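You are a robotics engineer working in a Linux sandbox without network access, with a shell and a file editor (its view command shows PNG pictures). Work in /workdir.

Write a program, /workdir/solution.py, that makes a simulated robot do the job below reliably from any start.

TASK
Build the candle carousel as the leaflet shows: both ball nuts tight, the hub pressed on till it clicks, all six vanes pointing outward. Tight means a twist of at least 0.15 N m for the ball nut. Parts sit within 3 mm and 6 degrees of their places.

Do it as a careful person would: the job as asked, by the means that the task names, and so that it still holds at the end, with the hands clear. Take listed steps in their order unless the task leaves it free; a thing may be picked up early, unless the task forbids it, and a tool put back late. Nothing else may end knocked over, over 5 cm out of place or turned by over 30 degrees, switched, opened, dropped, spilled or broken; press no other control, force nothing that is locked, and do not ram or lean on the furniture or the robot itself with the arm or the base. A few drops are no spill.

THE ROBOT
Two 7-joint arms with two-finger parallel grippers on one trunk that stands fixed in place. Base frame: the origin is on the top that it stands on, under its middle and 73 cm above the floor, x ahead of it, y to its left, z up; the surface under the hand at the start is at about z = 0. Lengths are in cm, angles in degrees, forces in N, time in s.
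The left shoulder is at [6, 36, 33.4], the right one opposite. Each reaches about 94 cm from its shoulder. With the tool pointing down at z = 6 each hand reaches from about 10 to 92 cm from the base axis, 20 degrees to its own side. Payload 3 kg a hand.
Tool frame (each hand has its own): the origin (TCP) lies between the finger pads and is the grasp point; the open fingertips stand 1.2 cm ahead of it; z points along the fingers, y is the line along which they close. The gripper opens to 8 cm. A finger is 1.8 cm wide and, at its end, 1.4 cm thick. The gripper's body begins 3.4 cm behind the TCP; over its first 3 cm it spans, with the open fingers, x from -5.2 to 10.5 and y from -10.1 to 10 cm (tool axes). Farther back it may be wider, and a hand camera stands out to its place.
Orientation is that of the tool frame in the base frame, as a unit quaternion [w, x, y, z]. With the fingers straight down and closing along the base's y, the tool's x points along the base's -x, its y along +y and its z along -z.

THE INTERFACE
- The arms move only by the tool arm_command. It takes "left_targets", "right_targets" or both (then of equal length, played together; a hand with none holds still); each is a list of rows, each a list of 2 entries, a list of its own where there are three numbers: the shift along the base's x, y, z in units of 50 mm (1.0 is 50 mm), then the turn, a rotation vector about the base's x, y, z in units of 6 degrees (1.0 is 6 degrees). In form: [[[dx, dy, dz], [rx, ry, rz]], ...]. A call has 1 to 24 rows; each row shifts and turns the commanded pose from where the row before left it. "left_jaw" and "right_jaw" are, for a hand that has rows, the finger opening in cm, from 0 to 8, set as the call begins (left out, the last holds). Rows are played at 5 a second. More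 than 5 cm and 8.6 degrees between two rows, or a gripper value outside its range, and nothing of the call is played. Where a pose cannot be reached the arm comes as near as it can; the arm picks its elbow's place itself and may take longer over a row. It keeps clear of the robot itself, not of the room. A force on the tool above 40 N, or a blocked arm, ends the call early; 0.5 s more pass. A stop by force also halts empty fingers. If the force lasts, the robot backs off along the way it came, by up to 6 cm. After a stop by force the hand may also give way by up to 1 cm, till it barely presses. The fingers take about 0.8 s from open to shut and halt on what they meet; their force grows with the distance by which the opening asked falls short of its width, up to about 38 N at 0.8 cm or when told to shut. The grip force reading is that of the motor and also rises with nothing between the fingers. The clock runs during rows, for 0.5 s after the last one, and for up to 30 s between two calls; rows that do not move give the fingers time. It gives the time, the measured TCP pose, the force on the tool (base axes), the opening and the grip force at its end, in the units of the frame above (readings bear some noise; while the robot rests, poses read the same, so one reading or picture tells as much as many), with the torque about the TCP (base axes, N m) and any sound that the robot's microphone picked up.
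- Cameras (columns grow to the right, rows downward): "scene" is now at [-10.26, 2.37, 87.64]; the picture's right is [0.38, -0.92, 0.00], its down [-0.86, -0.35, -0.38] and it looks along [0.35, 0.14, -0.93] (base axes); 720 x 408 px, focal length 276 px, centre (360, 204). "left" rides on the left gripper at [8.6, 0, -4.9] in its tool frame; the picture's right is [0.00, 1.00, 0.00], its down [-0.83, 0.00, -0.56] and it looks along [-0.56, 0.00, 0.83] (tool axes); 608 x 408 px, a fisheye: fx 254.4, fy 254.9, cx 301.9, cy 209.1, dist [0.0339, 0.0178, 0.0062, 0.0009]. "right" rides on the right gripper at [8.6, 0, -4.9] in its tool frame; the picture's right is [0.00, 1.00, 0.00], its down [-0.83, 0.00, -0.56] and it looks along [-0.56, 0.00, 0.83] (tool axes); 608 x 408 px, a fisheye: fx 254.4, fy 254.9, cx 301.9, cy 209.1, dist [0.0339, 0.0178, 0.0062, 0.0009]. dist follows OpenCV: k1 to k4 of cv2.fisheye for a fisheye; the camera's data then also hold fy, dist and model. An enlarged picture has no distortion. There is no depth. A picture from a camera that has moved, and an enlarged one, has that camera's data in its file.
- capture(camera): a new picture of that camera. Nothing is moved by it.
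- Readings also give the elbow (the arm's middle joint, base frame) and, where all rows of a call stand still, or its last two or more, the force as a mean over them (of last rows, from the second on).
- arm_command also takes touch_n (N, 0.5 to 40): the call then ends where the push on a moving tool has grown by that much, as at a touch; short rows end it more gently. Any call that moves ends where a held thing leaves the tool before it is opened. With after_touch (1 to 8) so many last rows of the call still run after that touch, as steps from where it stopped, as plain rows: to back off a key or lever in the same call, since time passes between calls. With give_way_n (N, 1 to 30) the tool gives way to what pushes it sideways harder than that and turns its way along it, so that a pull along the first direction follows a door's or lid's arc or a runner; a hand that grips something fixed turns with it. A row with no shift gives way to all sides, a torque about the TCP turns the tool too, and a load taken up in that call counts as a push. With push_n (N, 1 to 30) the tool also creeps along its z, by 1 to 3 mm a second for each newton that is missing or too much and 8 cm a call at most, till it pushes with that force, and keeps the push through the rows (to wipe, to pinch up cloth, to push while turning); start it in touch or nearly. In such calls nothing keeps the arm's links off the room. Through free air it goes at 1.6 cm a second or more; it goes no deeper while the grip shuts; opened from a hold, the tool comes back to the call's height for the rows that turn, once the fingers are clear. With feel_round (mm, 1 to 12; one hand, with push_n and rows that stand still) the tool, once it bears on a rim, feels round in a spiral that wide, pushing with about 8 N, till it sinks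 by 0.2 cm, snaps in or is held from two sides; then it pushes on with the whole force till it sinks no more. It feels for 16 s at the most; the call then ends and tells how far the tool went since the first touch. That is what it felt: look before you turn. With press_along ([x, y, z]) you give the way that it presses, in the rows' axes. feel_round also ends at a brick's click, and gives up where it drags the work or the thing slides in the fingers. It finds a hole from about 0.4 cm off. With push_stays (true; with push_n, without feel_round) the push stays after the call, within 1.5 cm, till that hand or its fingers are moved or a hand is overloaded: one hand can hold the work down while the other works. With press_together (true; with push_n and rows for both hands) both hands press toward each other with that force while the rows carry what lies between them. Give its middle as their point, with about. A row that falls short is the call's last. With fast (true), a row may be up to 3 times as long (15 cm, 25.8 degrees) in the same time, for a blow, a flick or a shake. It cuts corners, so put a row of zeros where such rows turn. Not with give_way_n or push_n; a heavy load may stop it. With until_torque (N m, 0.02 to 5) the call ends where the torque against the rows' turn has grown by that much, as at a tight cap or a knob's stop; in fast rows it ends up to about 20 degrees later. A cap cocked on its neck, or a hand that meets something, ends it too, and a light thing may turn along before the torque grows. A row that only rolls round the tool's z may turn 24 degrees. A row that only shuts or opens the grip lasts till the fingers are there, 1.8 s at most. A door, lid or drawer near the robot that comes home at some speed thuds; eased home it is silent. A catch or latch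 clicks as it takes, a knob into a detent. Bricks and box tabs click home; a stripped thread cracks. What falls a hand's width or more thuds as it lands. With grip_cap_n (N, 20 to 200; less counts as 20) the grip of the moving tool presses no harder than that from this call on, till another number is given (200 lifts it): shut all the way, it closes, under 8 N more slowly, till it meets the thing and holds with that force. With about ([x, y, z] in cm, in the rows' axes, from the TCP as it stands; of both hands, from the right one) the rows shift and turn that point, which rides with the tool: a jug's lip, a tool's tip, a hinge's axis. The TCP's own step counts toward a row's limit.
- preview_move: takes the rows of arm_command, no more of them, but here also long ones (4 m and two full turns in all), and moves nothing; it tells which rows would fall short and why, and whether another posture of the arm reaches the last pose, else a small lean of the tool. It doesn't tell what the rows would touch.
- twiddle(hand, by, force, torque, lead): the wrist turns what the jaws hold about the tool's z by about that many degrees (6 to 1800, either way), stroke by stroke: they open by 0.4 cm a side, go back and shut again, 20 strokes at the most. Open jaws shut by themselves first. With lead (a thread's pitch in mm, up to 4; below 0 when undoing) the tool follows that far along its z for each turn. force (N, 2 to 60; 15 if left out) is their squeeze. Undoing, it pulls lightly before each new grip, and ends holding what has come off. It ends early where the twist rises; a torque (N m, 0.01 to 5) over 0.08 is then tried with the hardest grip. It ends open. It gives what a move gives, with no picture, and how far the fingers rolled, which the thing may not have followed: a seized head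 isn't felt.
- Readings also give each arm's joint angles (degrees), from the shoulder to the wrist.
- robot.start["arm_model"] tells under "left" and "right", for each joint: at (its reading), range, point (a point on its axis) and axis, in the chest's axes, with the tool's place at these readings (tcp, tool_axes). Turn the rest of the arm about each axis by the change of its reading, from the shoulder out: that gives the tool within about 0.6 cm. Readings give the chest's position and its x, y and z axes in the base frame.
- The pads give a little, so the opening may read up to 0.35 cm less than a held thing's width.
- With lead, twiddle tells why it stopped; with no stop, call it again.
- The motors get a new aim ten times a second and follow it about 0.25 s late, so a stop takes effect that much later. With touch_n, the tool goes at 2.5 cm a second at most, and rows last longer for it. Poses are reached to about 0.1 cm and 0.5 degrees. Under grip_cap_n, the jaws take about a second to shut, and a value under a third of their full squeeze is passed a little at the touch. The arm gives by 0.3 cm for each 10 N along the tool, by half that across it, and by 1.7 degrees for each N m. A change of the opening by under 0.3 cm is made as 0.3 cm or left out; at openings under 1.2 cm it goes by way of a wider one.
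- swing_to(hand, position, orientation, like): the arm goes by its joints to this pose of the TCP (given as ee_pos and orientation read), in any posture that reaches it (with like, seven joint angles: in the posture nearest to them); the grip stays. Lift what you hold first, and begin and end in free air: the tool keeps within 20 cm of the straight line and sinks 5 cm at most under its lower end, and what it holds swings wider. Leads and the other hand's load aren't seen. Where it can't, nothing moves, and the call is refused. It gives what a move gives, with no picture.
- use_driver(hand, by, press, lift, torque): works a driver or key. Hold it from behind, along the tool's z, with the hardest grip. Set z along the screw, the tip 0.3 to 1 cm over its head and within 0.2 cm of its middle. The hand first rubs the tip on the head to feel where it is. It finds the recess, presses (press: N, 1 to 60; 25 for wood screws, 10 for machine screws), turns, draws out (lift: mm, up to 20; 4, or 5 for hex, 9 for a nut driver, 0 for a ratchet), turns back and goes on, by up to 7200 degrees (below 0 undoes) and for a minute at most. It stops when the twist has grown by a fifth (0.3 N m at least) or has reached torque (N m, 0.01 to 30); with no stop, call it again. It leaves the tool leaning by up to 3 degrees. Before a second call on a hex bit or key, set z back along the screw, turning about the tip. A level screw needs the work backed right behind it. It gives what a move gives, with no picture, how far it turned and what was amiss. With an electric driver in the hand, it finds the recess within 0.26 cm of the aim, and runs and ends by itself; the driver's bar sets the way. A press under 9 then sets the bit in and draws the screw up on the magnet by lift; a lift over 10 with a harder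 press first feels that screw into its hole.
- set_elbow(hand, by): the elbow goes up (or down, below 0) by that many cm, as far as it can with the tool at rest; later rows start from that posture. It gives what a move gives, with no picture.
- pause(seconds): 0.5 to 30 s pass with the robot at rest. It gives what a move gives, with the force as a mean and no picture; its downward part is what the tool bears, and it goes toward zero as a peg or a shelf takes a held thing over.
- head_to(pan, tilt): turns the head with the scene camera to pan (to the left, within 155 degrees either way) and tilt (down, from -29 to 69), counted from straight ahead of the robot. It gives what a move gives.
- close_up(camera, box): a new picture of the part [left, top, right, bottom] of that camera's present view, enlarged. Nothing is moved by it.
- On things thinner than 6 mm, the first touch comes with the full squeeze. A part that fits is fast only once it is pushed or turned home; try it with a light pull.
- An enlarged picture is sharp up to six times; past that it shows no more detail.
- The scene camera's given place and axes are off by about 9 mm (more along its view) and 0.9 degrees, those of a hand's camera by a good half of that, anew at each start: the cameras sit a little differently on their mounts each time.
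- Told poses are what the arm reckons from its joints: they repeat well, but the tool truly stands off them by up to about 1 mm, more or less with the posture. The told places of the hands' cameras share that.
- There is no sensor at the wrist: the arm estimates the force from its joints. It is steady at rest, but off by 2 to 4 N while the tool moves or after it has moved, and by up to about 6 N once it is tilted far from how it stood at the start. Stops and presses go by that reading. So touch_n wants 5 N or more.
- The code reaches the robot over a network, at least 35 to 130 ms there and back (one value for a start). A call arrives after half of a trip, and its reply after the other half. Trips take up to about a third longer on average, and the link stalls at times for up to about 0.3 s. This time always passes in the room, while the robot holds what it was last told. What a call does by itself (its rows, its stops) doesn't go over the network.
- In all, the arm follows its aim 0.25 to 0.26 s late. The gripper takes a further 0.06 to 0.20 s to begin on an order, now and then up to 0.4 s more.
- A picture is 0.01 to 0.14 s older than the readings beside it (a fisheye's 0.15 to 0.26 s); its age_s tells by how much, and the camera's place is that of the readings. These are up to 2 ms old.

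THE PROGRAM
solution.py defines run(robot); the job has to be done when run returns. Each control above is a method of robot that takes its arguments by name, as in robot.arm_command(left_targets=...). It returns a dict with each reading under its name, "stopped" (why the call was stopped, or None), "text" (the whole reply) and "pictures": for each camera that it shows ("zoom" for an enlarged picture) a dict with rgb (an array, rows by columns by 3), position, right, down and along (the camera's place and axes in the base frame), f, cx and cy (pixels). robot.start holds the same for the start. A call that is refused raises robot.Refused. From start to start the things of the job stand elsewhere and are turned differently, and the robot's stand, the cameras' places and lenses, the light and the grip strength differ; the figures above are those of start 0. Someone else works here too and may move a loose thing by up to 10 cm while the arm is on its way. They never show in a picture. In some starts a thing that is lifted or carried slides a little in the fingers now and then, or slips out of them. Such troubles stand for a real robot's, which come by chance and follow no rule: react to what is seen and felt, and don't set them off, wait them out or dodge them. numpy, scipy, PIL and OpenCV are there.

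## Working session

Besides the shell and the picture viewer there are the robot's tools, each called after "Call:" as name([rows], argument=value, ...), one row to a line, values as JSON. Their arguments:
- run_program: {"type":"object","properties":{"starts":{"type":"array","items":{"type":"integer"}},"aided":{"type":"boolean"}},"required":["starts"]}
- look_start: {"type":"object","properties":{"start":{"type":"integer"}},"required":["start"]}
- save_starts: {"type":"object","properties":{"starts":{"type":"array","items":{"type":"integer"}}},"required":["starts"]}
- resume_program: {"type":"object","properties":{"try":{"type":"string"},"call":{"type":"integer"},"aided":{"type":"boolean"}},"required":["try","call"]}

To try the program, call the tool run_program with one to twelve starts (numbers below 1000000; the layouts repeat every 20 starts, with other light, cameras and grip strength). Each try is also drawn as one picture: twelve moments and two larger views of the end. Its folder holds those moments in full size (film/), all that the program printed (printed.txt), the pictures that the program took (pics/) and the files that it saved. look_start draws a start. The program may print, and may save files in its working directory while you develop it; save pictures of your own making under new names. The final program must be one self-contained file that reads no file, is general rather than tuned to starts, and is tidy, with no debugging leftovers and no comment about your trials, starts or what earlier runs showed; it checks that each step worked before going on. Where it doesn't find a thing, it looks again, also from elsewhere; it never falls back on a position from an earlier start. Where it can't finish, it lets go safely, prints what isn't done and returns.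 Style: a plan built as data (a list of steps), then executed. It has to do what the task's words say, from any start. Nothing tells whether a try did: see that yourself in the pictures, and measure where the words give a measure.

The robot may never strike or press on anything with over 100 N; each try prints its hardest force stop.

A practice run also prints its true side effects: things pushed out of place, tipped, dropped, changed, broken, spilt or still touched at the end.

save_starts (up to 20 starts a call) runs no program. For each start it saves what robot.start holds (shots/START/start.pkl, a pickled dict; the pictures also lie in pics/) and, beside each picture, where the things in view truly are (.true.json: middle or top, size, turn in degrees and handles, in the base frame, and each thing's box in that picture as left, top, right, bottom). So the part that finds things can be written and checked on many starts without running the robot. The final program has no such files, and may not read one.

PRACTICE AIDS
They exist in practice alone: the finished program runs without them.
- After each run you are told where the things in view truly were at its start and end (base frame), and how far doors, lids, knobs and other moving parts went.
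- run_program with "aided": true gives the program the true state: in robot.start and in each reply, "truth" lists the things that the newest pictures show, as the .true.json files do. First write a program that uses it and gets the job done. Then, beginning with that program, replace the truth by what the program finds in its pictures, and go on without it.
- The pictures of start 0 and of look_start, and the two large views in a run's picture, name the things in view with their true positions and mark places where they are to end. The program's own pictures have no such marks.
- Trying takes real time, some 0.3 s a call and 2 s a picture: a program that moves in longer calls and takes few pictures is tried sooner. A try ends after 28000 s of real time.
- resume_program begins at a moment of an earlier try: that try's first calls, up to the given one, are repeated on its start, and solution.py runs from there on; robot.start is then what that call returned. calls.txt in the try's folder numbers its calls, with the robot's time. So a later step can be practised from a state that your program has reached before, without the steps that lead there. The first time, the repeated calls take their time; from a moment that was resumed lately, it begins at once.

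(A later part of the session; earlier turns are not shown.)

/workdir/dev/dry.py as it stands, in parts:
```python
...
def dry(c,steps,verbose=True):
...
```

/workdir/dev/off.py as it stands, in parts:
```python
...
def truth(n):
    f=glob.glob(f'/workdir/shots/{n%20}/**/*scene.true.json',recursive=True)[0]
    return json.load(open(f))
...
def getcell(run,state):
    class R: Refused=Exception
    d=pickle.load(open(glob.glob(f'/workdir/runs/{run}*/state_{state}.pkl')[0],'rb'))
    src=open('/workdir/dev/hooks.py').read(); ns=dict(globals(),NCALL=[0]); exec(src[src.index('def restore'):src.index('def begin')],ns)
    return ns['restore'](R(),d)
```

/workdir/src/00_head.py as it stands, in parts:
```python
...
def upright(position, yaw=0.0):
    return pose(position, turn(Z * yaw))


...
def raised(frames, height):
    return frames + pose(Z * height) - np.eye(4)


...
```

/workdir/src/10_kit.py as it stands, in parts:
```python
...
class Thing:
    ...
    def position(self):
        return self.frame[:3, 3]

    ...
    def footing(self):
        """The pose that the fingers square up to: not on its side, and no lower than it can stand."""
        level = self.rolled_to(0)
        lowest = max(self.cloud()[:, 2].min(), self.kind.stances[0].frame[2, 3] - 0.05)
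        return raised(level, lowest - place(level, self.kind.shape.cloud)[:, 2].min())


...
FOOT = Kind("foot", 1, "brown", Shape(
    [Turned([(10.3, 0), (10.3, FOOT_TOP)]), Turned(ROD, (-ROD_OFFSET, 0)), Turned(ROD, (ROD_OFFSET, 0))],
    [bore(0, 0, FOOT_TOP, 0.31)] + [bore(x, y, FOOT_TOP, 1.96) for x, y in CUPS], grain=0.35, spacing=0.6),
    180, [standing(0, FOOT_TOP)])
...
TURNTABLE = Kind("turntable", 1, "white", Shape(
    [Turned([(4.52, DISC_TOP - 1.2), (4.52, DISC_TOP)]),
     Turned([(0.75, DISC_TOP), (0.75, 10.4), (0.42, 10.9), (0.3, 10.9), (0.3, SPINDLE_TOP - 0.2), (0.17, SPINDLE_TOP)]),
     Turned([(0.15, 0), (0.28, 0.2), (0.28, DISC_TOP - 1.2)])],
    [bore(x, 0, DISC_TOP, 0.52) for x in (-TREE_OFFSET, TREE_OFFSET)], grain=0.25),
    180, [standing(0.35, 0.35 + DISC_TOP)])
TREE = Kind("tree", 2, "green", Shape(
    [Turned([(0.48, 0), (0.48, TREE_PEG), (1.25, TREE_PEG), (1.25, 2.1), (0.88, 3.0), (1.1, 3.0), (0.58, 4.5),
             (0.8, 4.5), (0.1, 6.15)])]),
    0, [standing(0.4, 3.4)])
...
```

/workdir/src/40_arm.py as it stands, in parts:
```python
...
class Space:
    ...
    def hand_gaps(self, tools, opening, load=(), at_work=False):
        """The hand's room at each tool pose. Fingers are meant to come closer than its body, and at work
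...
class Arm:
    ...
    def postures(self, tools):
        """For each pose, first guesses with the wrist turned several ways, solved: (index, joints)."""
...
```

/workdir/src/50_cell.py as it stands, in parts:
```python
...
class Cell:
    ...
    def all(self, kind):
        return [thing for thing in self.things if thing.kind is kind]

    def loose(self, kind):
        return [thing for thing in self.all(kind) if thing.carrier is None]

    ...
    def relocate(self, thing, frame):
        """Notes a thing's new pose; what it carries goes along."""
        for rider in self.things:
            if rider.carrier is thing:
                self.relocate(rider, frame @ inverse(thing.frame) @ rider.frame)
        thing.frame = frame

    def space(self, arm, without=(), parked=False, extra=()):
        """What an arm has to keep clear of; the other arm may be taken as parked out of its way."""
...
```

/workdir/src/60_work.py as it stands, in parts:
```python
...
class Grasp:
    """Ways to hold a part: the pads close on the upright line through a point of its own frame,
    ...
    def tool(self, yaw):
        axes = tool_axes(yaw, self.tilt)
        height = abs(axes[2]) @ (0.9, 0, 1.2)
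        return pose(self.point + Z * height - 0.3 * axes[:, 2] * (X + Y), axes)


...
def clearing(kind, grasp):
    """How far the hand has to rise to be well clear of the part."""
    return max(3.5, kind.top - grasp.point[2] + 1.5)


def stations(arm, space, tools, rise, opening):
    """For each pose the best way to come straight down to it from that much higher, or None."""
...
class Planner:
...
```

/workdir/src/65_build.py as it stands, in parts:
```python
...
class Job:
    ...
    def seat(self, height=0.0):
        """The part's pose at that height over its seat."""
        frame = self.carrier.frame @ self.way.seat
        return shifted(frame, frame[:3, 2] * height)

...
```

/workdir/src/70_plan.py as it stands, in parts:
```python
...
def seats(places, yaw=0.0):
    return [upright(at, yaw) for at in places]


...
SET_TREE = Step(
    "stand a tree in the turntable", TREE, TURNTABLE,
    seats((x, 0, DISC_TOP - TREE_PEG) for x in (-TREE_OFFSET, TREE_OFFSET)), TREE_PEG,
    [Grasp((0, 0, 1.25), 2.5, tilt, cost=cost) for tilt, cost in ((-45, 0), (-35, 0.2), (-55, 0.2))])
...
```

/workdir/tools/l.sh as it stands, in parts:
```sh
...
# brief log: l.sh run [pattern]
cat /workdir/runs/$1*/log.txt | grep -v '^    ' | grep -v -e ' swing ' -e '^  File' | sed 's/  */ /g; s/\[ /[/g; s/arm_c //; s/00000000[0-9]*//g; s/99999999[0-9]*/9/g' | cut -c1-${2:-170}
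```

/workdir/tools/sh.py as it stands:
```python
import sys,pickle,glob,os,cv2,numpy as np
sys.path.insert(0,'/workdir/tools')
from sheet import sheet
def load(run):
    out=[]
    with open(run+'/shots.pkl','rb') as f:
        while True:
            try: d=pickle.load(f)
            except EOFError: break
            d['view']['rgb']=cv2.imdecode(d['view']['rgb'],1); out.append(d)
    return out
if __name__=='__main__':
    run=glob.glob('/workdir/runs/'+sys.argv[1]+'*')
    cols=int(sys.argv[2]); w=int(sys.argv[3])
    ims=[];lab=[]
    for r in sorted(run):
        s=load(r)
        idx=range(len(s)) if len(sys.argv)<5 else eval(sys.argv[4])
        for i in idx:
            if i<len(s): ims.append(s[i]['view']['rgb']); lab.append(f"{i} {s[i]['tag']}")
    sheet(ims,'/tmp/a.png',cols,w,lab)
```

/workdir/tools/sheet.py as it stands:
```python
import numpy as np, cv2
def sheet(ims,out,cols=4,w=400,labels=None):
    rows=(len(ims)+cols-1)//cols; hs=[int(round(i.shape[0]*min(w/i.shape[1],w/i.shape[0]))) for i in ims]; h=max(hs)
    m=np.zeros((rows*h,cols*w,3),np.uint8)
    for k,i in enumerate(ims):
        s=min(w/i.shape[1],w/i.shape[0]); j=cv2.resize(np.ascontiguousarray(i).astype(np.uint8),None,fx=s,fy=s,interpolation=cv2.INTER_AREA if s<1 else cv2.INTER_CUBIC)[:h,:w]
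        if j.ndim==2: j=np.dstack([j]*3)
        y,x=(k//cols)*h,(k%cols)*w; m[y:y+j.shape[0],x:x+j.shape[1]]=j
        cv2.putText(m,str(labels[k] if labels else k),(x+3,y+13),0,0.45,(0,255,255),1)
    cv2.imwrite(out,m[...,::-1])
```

```bash
cd /workdir; awk '/WAY ball/{f++} f==2{print} /STATE 12/{exit}' runs/046_start31/log.txt | grep -v -e swing -e found | sed 's/  */ /g; s/\[ /[/g; s/arm_c //; s/00000000[0-9]*//g; s/99999999[0-9]*/9/g; s/the torque grew.*/TORQ/; s/(right hand): //; s/(left hand): //' | cut -c1-120 | sed -n '12,200p'
```

```text
 fit ball nut [78] m 0.8 [36.67 8.38 16.59] d [0. 0.02 -0.01] [-0. 0. 0.] lean 0.4
 fit ball nut [78] m 0.78 [36.44 8.15 16.54] d [-0.22 -0.22 -0.06] [-12.7 11.7 0. ] lean 16.96
 fit foot [78] m 0.78 [36.44 16.11 -0.07] d [0.02 -0.11 0.01] [-0.3 -0.2 0.3] lean 0.31
 #469 r 1 t 752.8 [36.79 8.48 17.84] F [1.4 -0.1 -2.1] g 2.44 
 #470 r 4 t 754.2 [36.82 8.4 16.86] F [1.9 -0.9 -1.1] g 2.44 
 fit ball nut [79] m 0.68 [36.78 8.35 15.19] d [0.02 0. 0.01] [-0.1 0.2 -0. ] lean 0.77
 fit ball nut [79] m 0.63 [36.8 8.36 15.21] d [0.04 0.02 0.04] [-0.8 0.8 -0. ] lean 1.71
 fit foot [79, 78] m 0.73 [36.44 16.11 -0.08] d [0.01 -0. -0.01] [-0.1 -0. 0. ] lean 0.45
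 #472 r 3 t 755.9 [36.75 8.47 16.54] F [1.8 1.5 -1.9] g 2.44 
 #473 r 3 t 757.0 [36.75 8.47 16.54] F [1.2 0.9 -2. ] g 2.44 
 #474 r 8 {'touch_n': 7} t 759.4 [36.76 8.43 16.15] F [0.3 -0.7 -1.6] g 2.44 in row 8 the force on the tool changed by a
 #475 r 3 t 760.5 [36.74 8.51 18.19] F [1.8 0.3 -2.9] g 2.44 
 fit ball nut [80] m 0.78 [36.69 8.46 16.51] d [-0.02 -0.01 -0.01] [-0. 0. -0.] lean 0.56
 fit ball nut [80] m 0.8 [36.49 8.24 16.48] d [-0.22 -0.22 -0.03] [-12.8 11.7 0. ] lean 17.74
 fit foot [80] m 0.77 [36.42 16.12 -0.08] d [0. 0.01 0. ] [-0.1 -0.1 0. ] lean 0.5
 #477 r 1 t 761.8 [36.84 8.54 17.86] F [3.2 -0.8 -0.9] g 2.44 
 #478 r 4 t 763.1 [36.8 8.48 16.85] F [1.1 -0.6 -0.1] g 2.44 
 fit ball nut [81] m 0.62 [36.76 8.43 15.18] d [0. -0. 0.01] [-0.1 0.1 -0. ] lean 0.49
 fit ball nut [81] m 0.65 [36.77 8.44 15.2 ] d [0.01 0.01 0.02] [-0.8 0.7 -0. ] lean 1.25
 fit foot [81, 80] m 0.79 [36.42 16.11 -0.09] d [-0. -0.02 -0.01] [-0.1 -0. 0. ] lean 0.62
 #480 r 3 t 764.9 [36.79 8.49 16.65] F [0.7 -0.1 0.3] g 2.44 
 #481 r 9 {'touch_n': 7} t 767.5 [36.82 8.54 16.25] F [1. -0.6 -0.6] g 2.44 in row 9 the force on the tool changed by as
 #482 r 3 {'push_n': 8, 'feel_round': 3, 'press_along': [0, 0, -1]} t 770.8 [36.65 8.33 15.63] F [2.4 -0.4 -0.3] g 2.41 
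 #483 r 5 {'touch_n': 5} t 772.0 [36.65 8.33 15.63] F [2.2 -0.3 -0.6] g 2.41 in row 3 the force on the tool changed by a
 #484 r 2 {'right_jaw': 3.8} t 773.1 [36.65 8.33 15.62] F [1.8 -0.3 -1. ] g 3.8 
 #485 r 3 t 774.3 [36.63 8.31 16.18] F [1.8 -1.2 -2.6] g 3.8 
 #486 r 3 t 775.4 [36.59 8.23 16.17] F [1.3 -1.5 -1.5] g 3.8 
 #487 l 2 {'left_jaw': 4.4} t 776.7 [39.01 38.96 53.99] F [0.9 0.5 -0.4] g 4.42 
 fit foot [82] m 0.88 [36.41 15.99 -0.05] d [0.15 0.08 0.04] [0.2 -0.1 -1.3] lean 0.42
 #492 l 1 t 783.5 [36.2 24.44 18.1 ] F [-0.7 0.8 -0.7] g 4.42 
 #493 l 11 {'touch_n': 8} t 786.3 [36.14 24.43 13.73] F [0.6 2.4 0.9] g 4.42 
 fit foot [83] m 0.88 [36.39 16.01 -0.05] d [-0.02 0.02 -0.01] [0.2 -0. -0.1] lean 0.28
 #495 l 3 t 787.7 [36.25 24.48 13.65] F [0.6 2.4 1. ] g 4.42 
 #496 l 3 t 788.9 [36.14 24.42 13.64] F [-0.5 1.3 1.1] g 4.42 
 #497 l 3 t 790.0 [36.14 24.41 13.64] F [-0.2 1.4 1.1] g 4.42 
 #498 l 3 t 791.2 [36.24 24.48 13.62] F [0.6 1.1 2. ] g 4.42 
 #499 l 3 t 792.4 [36.24 24.48 13.62] F [0.7 1.1 2.1] g 4.42 
 #500 l 2 {'left_jaw': 3.34} t 793.5 [36.19 24.49 13.57] F [1. 1.6 1.1] g 3.33 
 #501 r 2 {'right_jaw': 0.0} t 794.7 [36.58 8.23 16.17] F [1.2 -1.3 -1.7] g 2.38 
 #502 r 1 t 795.4 [36.58 8.23 16.17] F [0.7 -2. 0.8] g 2.38 
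 #503 r 13 t 798.6 [36.61 8.2 16.09] F [1.8 -0.6 -1.5] g 2.38 
 #504 r 2 {'right_jaw': 3.2} t 799.7 [36.56 8.28 16.07] F [1.9 0.8 -1.3] g 3.2 
 #505 r 13 t 802.9 [36.57 8.23 16.05] F [2.2 0.2 -1. ] g 3.2 
 #506 r 2 t 803.9 [36.61 8.22 16.17] F [1.2 -0.5 -1.7] g 3.2 
 #507 r 2 {'right_jaw': 0.0} t 805.0 [36.6 8.21 16.17] F [0.3 -0.6 -1.6] g 2.38 
 #508 r 1 t 805.8 [36.6 8.21 16.16] F [0.2 -1.1 0.8] g 2.38 
 #509 r 13 t 808.9 [36.62 8.2 16.12] F [0.4 0.4 -0.9] g 2.38 
 #510 r 2 {'right_jaw': 3.2} t 810.1 [36.6 8.18 16.09] F [0.3 0.2 -1.1] g 3.17 
 #511 r 13 t 813.2 [36.6 8.22 16.05] F [2.4 0.9 -1.3] g 3.17 
 #512 r 2 t 814.2 [36.61 8.22 16.05] F [2.4 0.9 -1.2] g 3.17 
 #513 r 2 {'right_jaw': 0.0} t 815.7 [36.61 8.22 16.05] F [3. 1.2 -1.2] g 2.44 
 #514 r 1 t 816.5 [36.61 8.22 16.05] F [2. -0.4 1.7] g 2.44 
 #515 r 13 t 819.6 [36.62 8.28 15.98] F [2. 0.3 -1. ] g 2.41 
 #516 r 2 {'right_jaw': 3.2} t 820.8 [36.62 8.28 15.98] F [2.4 -0.2 -1.5] g 3.2 
 #517 r 13 t 823.9 [36.58 8.26 16.01] F [1. 0. -2.4] g 3.2 
 #518 r 2 t 824.9 [36.58 8.26 16.01] F [1.1 -0.1 -2.4] g 3.2 
 #519 r 2 {'right_jaw': 0.0} t 826.1 [36.58 8.25 16.01] F [0.9 -1.1 -2.2] g 2.48 
 #520 r 1 t 826.8 [36.58 8.25 16.01] F [0.2 -1.7 0.1] g 2.48 
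 #521 r 13 t 830.0 [36.64 8.2 15.9 ] F [0.5 -0.7 -1.3] g 2.44 
 #522 r 2 {'right_jaw': 3.2} t 831.1 [36.63 8.2 15.89] F [0.2 -0.8 -1.7] g 3.23 
 #523 r 13 t 834.3 [36.59 8.2 15.86] F [1.7 -0.2 -2.3] g 3.23 
 #524 r 2 t 835.2 [36.58 8.21 15.86] F [1.8 0. -2.3] g 3.23 
 #525 r 2 {'right_jaw': 0.0} t 836.4 [36.57 8.21 15.93] F [1.9 -0.5 -1.7] g 2.48 
 #526 r 1 t 837.1 [36.57 8.21 15.93] F [1.2 -1.1 0.6] g 2.48 
 #527 r 13 t 840.3 [36.61 8.2 15.84] F [1.7 -1.9 -2.3] g 2.48 
 #528 r 2 {'right_jaw': 3.2} t 841.5 [36.59 8.24 15.84] F [1.7 0.7 -1. ] g 3.17 
 #529 r 13 t 844.6 [36.57 8.24 15.83] F [1.2 1.4 -0.3] g 3.17 
 #530 r 2 t 845.6 [36.57 8.24 15.83] F [1.2 1.4 -0.2] g 3.17 
 #531 r 2 {'right_jaw': 0.0} t 846.9 [36.58 8.23 15.83] F [1.2 1.3 -0.1] g 2.48 
 #532 r 1 t 847.7 [36.58 8.23 15.83] F [0.7 0.6 2.6] g 2.48 
 #533 r 13 t 851.0 [36.6 8.2 15.75] F [1.6 0.4 -1.2] g 2.48 
 #534 r 2 {'right_jaw': 3.2} t 852.5 [36.61 8.2 15.75] F [2.2 -0.1 -1.2] g 3.17 
 #535 r 13 t 855.8 [36.58 8.24 15.72] F [1.9 -0.5 -1.5] g 3.17 
 #536 r 2 t 856.7 [36.58 8.25 15.73] F [1.9 -0.4 -1.5] g 3.17 
 #537 r 2 {'right_jaw': 0.0} t 857.9 [36.58 8.24 15.78] F [2.2 -1.1 -1.5] g 2.44 
 #538 l 2 {'left_jaw': 0.0} t 859.0 [36.18 24.49 13.55] F [-0.5 3.1 0.9] g 2.77 
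 #539 r 24 {'until_torque': 0.22} t 864.4 [36.58 8.2 15.71] F [-0.1 -1.2 -0.7] g 2.41 
 #540 r 1 {'until_torque': 0.22} t 865.2 [36.58 8.21 15.71] F [1.9 0.1 -2. ] g 2.41 
 #541 r 2 {'right_jaw': 3.2} t 866.3 [36.58 8.21 15.71] F [1.4 -0.7 -2.1] g 3.23 
 #542 r 13 t 869.5 [36.63 8.23 15.75] F [2.9 -0.2 -0.6] g 3.23 
 #543 r 2 t 870.4 [36.54 8.18 15.74] F [2.1 0.4 -0.3] g 3.23 
 #544 r 2 {'right_jaw': 0.0} t 871.8 [36.56 8.17 15.74] F [3.4 1. -0.5] g 2.38 
 #545 r 24 {'until_torque': 0.22} t 878.0 [36.55 8.23 15.72] F [2. 0.2 0.3] g 2.38 in row 15 TORQ
 #546 r 2 {'right_jaw': 3.2} t 879.1 [36.55 8.23 15.71] F [2.8 0.4 -0.4] g 3.17 
 #547 r 2 {'right_jaw': 0.0} t 880.3 [36.56 8.23 15.71] F [3.1 1. -0.6] g 2.38 
 #548 r 13 {'until_torque': 0.22} t 883.9 [36.55 8.19 15.69] F [2.1 -1. -0.4] g 2.38 in row 12 TORQ
 #549 r 2 {'right_jaw': 3.2} t 885.0 [36.55 8.19 15.69] F [1.4 -0.9 -0.5] g 3.17 
 #550 r 13 t 888.2 [36.56 8.15 15.69] F [2.4 0.7 -1.3] g 3.17 
 #551 r 2 t 889.1 [36.52 8.25 15.69] F [2.5 0.7 -1.9] g 3.17 
 #552 r 2 {'right_jaw': 0.0} t 890.3 [36.52 8.24 15.69] F [2.5 0. -1.1] g 2.38 
 #553 r 24 {'until_torque': 0.22} t 891.5 [36.55 8.24 15.69] F [0.5 -1. -0.5] g 2.38 in row 3 TORQ
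 #554 r 2 {'right_jaw': 3.2} t 892.6 [36.54 8.24 15.68] F [0. -0.6 -0.7] g 3.17 
 #555 r 2 {'right_jaw': 0.0} t 893.8 [36.54 8.24 15.69] F [-0.2 -0.5 -0.7] g 2.38 
 #556 r 24 {'until_torque': 0.22} t 895.0 [36.55 8.24 15.69] F [0.6 -2. -0.5] g 2.38 in row 3 TORQ
 #557 r 2 {'right_jaw': 3.2} t 896.1 [36.55 8.23 15.68] F [1.5 -1.1 -1.8] g 3.17 
 #558 r 2 {'right_jaw': 0.0} t 897.3 [36.54 8.23 15.68] F [0.5 -2. -0.9] g 2.38 
 #559 r 24 {'until_torque': 0.22} t 900.4 [36.56 8.21 15.68] F [0.5 -1.4 2. ] g 2.38 in row 7 TORQ
 #560 r 2 {'right_jaw': 3.2} t 901.6 [36.56 8.21 15.68] F [1.3 0. 0.2] g 3.17 
 #561 r 2 {'right_jaw': 0.0} t 902.9 [36.56 8.2 15.68] F [0.9 -0.4 0.1] g 2.38 
 #562 r 12 t 905.9 [36.53 8.21 15.67] F [-1.2 -1.7 -0.2] g 2.48 
 #563 r 2 {'right_jaw': 3.2} t 907.1 [36.53 8.2 15.66] F [1.2 0.7 -1.3] g 3.17 
 #564 l 2 {'left_jaw': 4.4} t 908.2 [36.19 24.51 13.54] F [-1.5 0.7 1.4] g 4.36 
 #565 l 5 t 909.8 [36.15 24.49 18.04] F [0.7 2.1 0.8] g 4.36 
 fit foot [84] m 0.88 [36.39 15.96 -0.05] d [0.02 -0.05 0. ] [0.1 -0.1 -0.8] lean 0.21
 #567 r 2 {'right_jaw': 3.2} t 911.0 [36.52 8.21 15.67] F [1.2 0.9 -1.3] g 3.17 
 #568 r 5 t 912.6 [36.49 8.2 19.2 ] F [2. 0.3 -2.6] g 3.17 
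 fit ball nut [85] m 0.88 [36.51 8.17 13.45] d [0.08 -0.04 -0.03] [-0. 0. -0.] lean 0.22
STATE 12 call 569 real 2275
```

```bash
cd /workdir; cp -r src /tmp/src_046; cat /tmp/p9.py; python3 - <<'E'
exec(open('/workdir/dev/off.py').read())
t=truth(0); print([(x['name'],x.get('centre'),x.get('yaw')) for x in t['things']]); print(t['things'][0])
for n in range(20):
    t=truth(n)['things']; f=[x for x in t if 'foot' in x['name']]; l=[x for x in t if 'leaf' in x['name']]
    print(n,[(x['centre'][:2],x['yaw']) for x in f+l],end='; ')
E
```

```text
exec(open('/workdir/dev/dry.py').read())
for r,s,step in (('046_start21','f6',SET_TREE),('046_start22','f6',SET_TREE),('046_start31','f5',SET_TREE),('046_start33','f6',SET_TREE),('046_start30','f3',SET_TEALIGHT)):
    c=getcell(r,s); p=Planner(c)
    print(r,[(t.kind.name[:3],*t.position[:2].round(1).tolist()) for t in c.things if t.carrier is None and t.kind not in(VANE,BEAM)])
    for arm in c.arms:
        for g in step.grasps:
            holds=[g.tool(y) for y in g.yaws]; o=[]
            for t in c.loose(step.kind):
                f=stations(arm,c.space(arm,[t],parked=True),[t.footing()@h for h in holds],clearing(step.kind,g),g.opening)
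                o.append([round(wrap(yaw_of(t.footing())+y)) for y,k in zip(g.yaws,f) if k])
            for car,seat in p.free_seats(step):
                f=stations(arm,c.space(arm,parked=True),[car.frame@seat@h for h in holds],step.approach+2,g.width+RELEASE_PLAY)
                o.append(('put',[round(wrap(yaw_of(car.frame@seat)+y)) for y,k in zip(g.yaws,f) if k]))
            if step is SET_TREE: print('  ',arm.side,g.tilt,o)
[('carousel foot', [33.6, 14.2, 7.4], -93.0), ('tall tealight', [16.7, 0.8, 1.0], -102.0), ('tall tealight', [25.9, -2.5, 1.0], -90.0), ('tall tealight', [10.5, -2.3, 1.0], -79.0), ('tall tealight', [10.3, -18.3, 1.0], -78.0), ('turntable with spindle', [42.5, -3.0, 9.3], -90.0), ('turned tree', [39.0, -12.7, 3.5], -90.0), ('turned pillar', [33.5, 0.3, 5.3], -96.0), ('turned tree', [39.0, -18.3, 3.5], -90.0), ('turned pillar', [35.1, -6.2, 5.3], -86.0), ('cross beam', [42.3, 43.7, 0.5], -83.0), ('wooden vane', [24.5, 49.9, 1.9], -90.0), ('wooden vane', [29.7, 49.9, 1.9], -90.0), ('wooden vane', [34.9, 49.9, 1.9], -90.0), ('wooden vane', [24.5, 35.9, 1.9], -90.0), ('wooden vane', [29.7, 35.9, 1.9], -90.0)]
{'name': 'carousel foot', 'centre': [33.6, 14.2, 7.4], 'size': [20.5, 20.5, 14.7], 'yaw': -93.0, 'tilt': 0, 'foot_top_z': [0.0, 14.7], 'box': [345, 152, 405, 210]}
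0 [([33.6, 14.2], -93.0)]; 1 [([33.8, 7.9], -90.0)]; 2 [([28.0, 7.2], -88.0)]; 3 [([31.6, 5.5], -97.0)]; 4 [([29.2, 5.4], -104.0)]; 5 [([29.8, 5.8], -83.0)]; 6 [([34.2, 16.8], -105.0)]; 7 [([29.6, 14.1], -93.0)]; 8 [([34.4, 18.0], -86.0)]; 9 [([33.0, 6.5], -107.0)]; 10 [([30.9, 6.0], -78.0)]; 11 [([36.4, 16.1], -88.0)]; 12 [([33.0, 16.7], -79.0)]; 13 [([36.7, 7.6], -94.0)]; 14 [([34.9, 14.1], -93.0)]; 15 [([31.1, 5.3], -102.0)]; 16 [([28.7, 6.2], -95.0)]; 17 [([36.4, 6.5], -88.0)]; 18 [([33.3, 13.9], -90.0)]; 19 [([36.8, 5.1], -99.0)]; 
```

```bash
cd /workdir; cat > /tmp/t1.py <<'E'
exec(open('/workdir/dev/dry.py').read())
n=int(sys.argv[1])
c=getcell(f'046_start{n}',5) if glob.glob(f'/workdir/runs/046_start{n}/state_5.pkl') else sys.exit()
p=Planner(c); tt=c.all(TURNTABLE)[0]; foot=c.all(FOOT)[0]
G=[Grasp((0,0,z),2.5,t) for z,t in ((1.25,-35),(1.25,-45),(1.25,-55),(1.4,-60),(1.5,-66))]
out=[]
for g in G:
    holds=[g.tool(y) for y in range(0,360,15)]; row=''
    for ang in range(0,360,15):
        c.relocate(tt,upright(tt.position,ang)); seat=tt.frame@SET_TREE.seats[1]
        best=9
        for arm in c.arms:
            f=stations(arm,c.space(arm,parked=True),[seat@h for h in holds],SET_TREE.approach+2,3.3)
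            best=min([best]+[s.cost for s in f if s])
        row+='.' if best==9 else str(min(8,int(best*2)))
    picks=[]
    for t in c.loose(TREE):
        picks.append(''.join(str(min(9,sum(s is not None for s in stations(arm,c.space(arm,[t],parked=True),[t.footing()@h for h in holds],clearing(TREE,g),g.opening)))) for arm in c.arms))
    out.append(f'{g.tilt}:{row} {"/".join(picks)}')
print(n,foot.position[:2].round(),'  '.join(out))
E
for n in 20 21 22 24 27 28 29 30 31 32 33; do python3 /tmp/t1.py $n & done; wait; nproc
```

```text
31 [36. 16.] -35:........................ 22/99  -45:........................ 22/47  -55:........8884............ 00/04  -60:........................ 00/03  -66:........................ 00/00
30 [31.  6.] -35:........................ 44/19  -45:........................ 33/09  -55:111234...55432224....432 22/09  -60:2222..........334.....42 01/09  -66:........................ 00/00
29 [33.  6.] -35:........................ 22/39  -45:........................ 33/19  -55:234....443222345...33211 33/09  -60:24......423233.......432 12/09  -66:........................ 00/00
24 [29.  5.] -35:........................ 44/29  -45:........................ 33/08  -55:1234...55432335.....3211 22/08  -60:113......33344.......111 12/06  -66:........................ 00/00
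20 [34. 14.] -35:........................ 99/11  -45:........................ 99/22  -55:23444....5322235.....322 79/22  -60:.........533333......... 27/22  -66:........................ 00/00
21 [34.  8.] -35:........................ 11/49  -45:........................ 22/29  -55:...44...4432234.....5... 00/09  -60:.........423324......... 00/07  -66:........................ 00/00
28 [34. 18.] -35:........................ 44/99  -45:........................ 33/89  -55:44344....54322345...445. 33/59  -60:..........533335........ 22/29  -66:........................ 00/00
22 [28.  7.] -35:........................ 22/49  -45:........................ 22/27  -55:11234...55433455....4432 00/07  -60:1113........545.......31 00/03  -66:........................ 00/00
27 [30. 14.] -35:........................ 99/44  -45:........................ 77/11  -55:11234....54322345....421 57/00  -60:223.......53334......422 27/00  -66:........................ 00/00
32 [33. 17.] -35:........................ 99/11  -45:........................ 99/11  -55:222333...55322235......4 79/11  -60:..........533323........ 38/11  -66:........................ 00/00
33 [37.  8.] -35:........................ 99/49  -45:........................ 34/29  -55:........442222355....44. 22/09  -60:.........422224......... 12/09  -66:........................ 00/00
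2
```

```bash
cd /workdir; cat > /tmp/t2.py <<'E'
exec(open('/workdir/dev/dry.py').read())
c=getcell('046_start31',5)
print([(t.kind.name[:3],*t.position[:2].round(1).tolist()) for t in c.things if t.carrier is None])
tt=c.all(TURNTABLE)[0]
for ang in (0,30,135,150,165,180,195,210,225,330):
    c.relocate(tt,upright(tt.position,ang)); seat=tt.frame@SET_TREE.seats[1]; o=[]
    for z,t in ((1.25,-55),(1.3,-57.5),(1.25,38),(1.6,42)):
        g=Grasp((0,0,z),2.5,t); T=np.array([seat@g.tool(y) for y in range(0,360,5)])
        sp=c.space(c.right,parked=True)
        gap=np.min([sp.hand_gaps(raised(T,l),3.3,at_work=True) for l in (0,1,2,3)],0)
        k=gap.argmax(); ok=np.flatnonzero(gap>0.6)
        o.append((t,round(float(gap[k]),1),k*5,len(ok),[len(set(a.postures(T[ok])[0])) if len(ok) else 0 for a in c.arms]))
    print(ang,o)
E
python3 /tmp/t2.py | sed 's/np.int64//g'
```

```text
[('foo', 36.5, 16.0), ('lea', 52.1, 14.1), ('tre', 38.9, -12.7), ('tre', 38.9, -18.3), ('hub', 46.5, -14.3), ('bea', 41.9, 47.9), ('van', 24.6, 53.9), ('van', 29.8, 53.8), ('van', 29.7, 39.9), ('van', 35.0, 53.8), ('van', 35.0, 39.8), ('van', 24.5, 39.9), ('pil', 21.6, 6.9), ('pil', 31.5, -9.7), ('bal', 34.1, -24.0), ('bal', 31.1, -14.0)]
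0 [(-55, 1.3, (0), 10, [10, 10]), (-57.5, 1.3, (0), 8, [8, 8]), (38, 1.4, (180), 8, [8, 8]), (42, 1.6, (195), 8, [8, 8])]
30 [(-55, 1.2, (340), 10, [10, 8]), (-57.5, 1.3, (335), 7, [7, 7]), (38, 1.3, (165), 7, [7, 7]), (42, 1.6, (165), 7, [7, 7])]
135 [(-55, 0.7, (40), 5, [4, 5]), (-57.5, 0.5, (40), 0, [0, 0]), (38, 0.9, (215), 3, [3, 3]), (42, 1.0, (215), 4, [4, 4])]
150 [(-55, 0.9, (20), 4, [3, 4]), (-57.5, 0.7, (20), 1, [1, 1]), (38, 1.2, (200), 6, [6, 6]), (42, 1.5, (200), 7, [7, 7])]
165 [(-55, 1.0, (0), 3, [3, 3]), (-57.5, 0.7, (0), 1, [1, 1]), (38, 1.4, (185), 7, [7, 7]), (42, 1.6, (195), 7, [7, 7])]
180 [(-55, 0.9, (340), 1, [1, 1]), (-57.5, 0.6, (340), 1, [1, 1]), (38, 1.4, (180), 7, [7, 7]), (42, 1.9, (180), 8, [8, 8])]
195 [(-55, 0.5, (325), 0, [0, 0]), (-57.5, 0.5, (325), 0, [0, 0]), (38, 1.4, (180), 7, [7, 7]), (42, 1.8, (175), 7, [7, 7])]
210 [(-55, -0.0, (310), 0, [0, 0]), (-57.5, -0.0, (310), 0, [0, 0]), (38, 1.3, (165), 7, [7, 7]), (42, 1.6, (165), 7, [7, 6])]
225 [(-55, -0.2, (320), 0, [0, 0]), (-57.5, -0.4, (295), 0, [0, 0]), (38, 1.0, (150), 4, [4, 4]), (42, 1.1, (150), 5, [5, 4])]
330 [(-55, 1.1, (25), 9, [9, 9]), (-57.5, 1.2, (30), 6, [6, 6]), (38, 1.2, (200), 7, [7, 7]), (42, 1.5, (200), 7, [7, 7])]
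```

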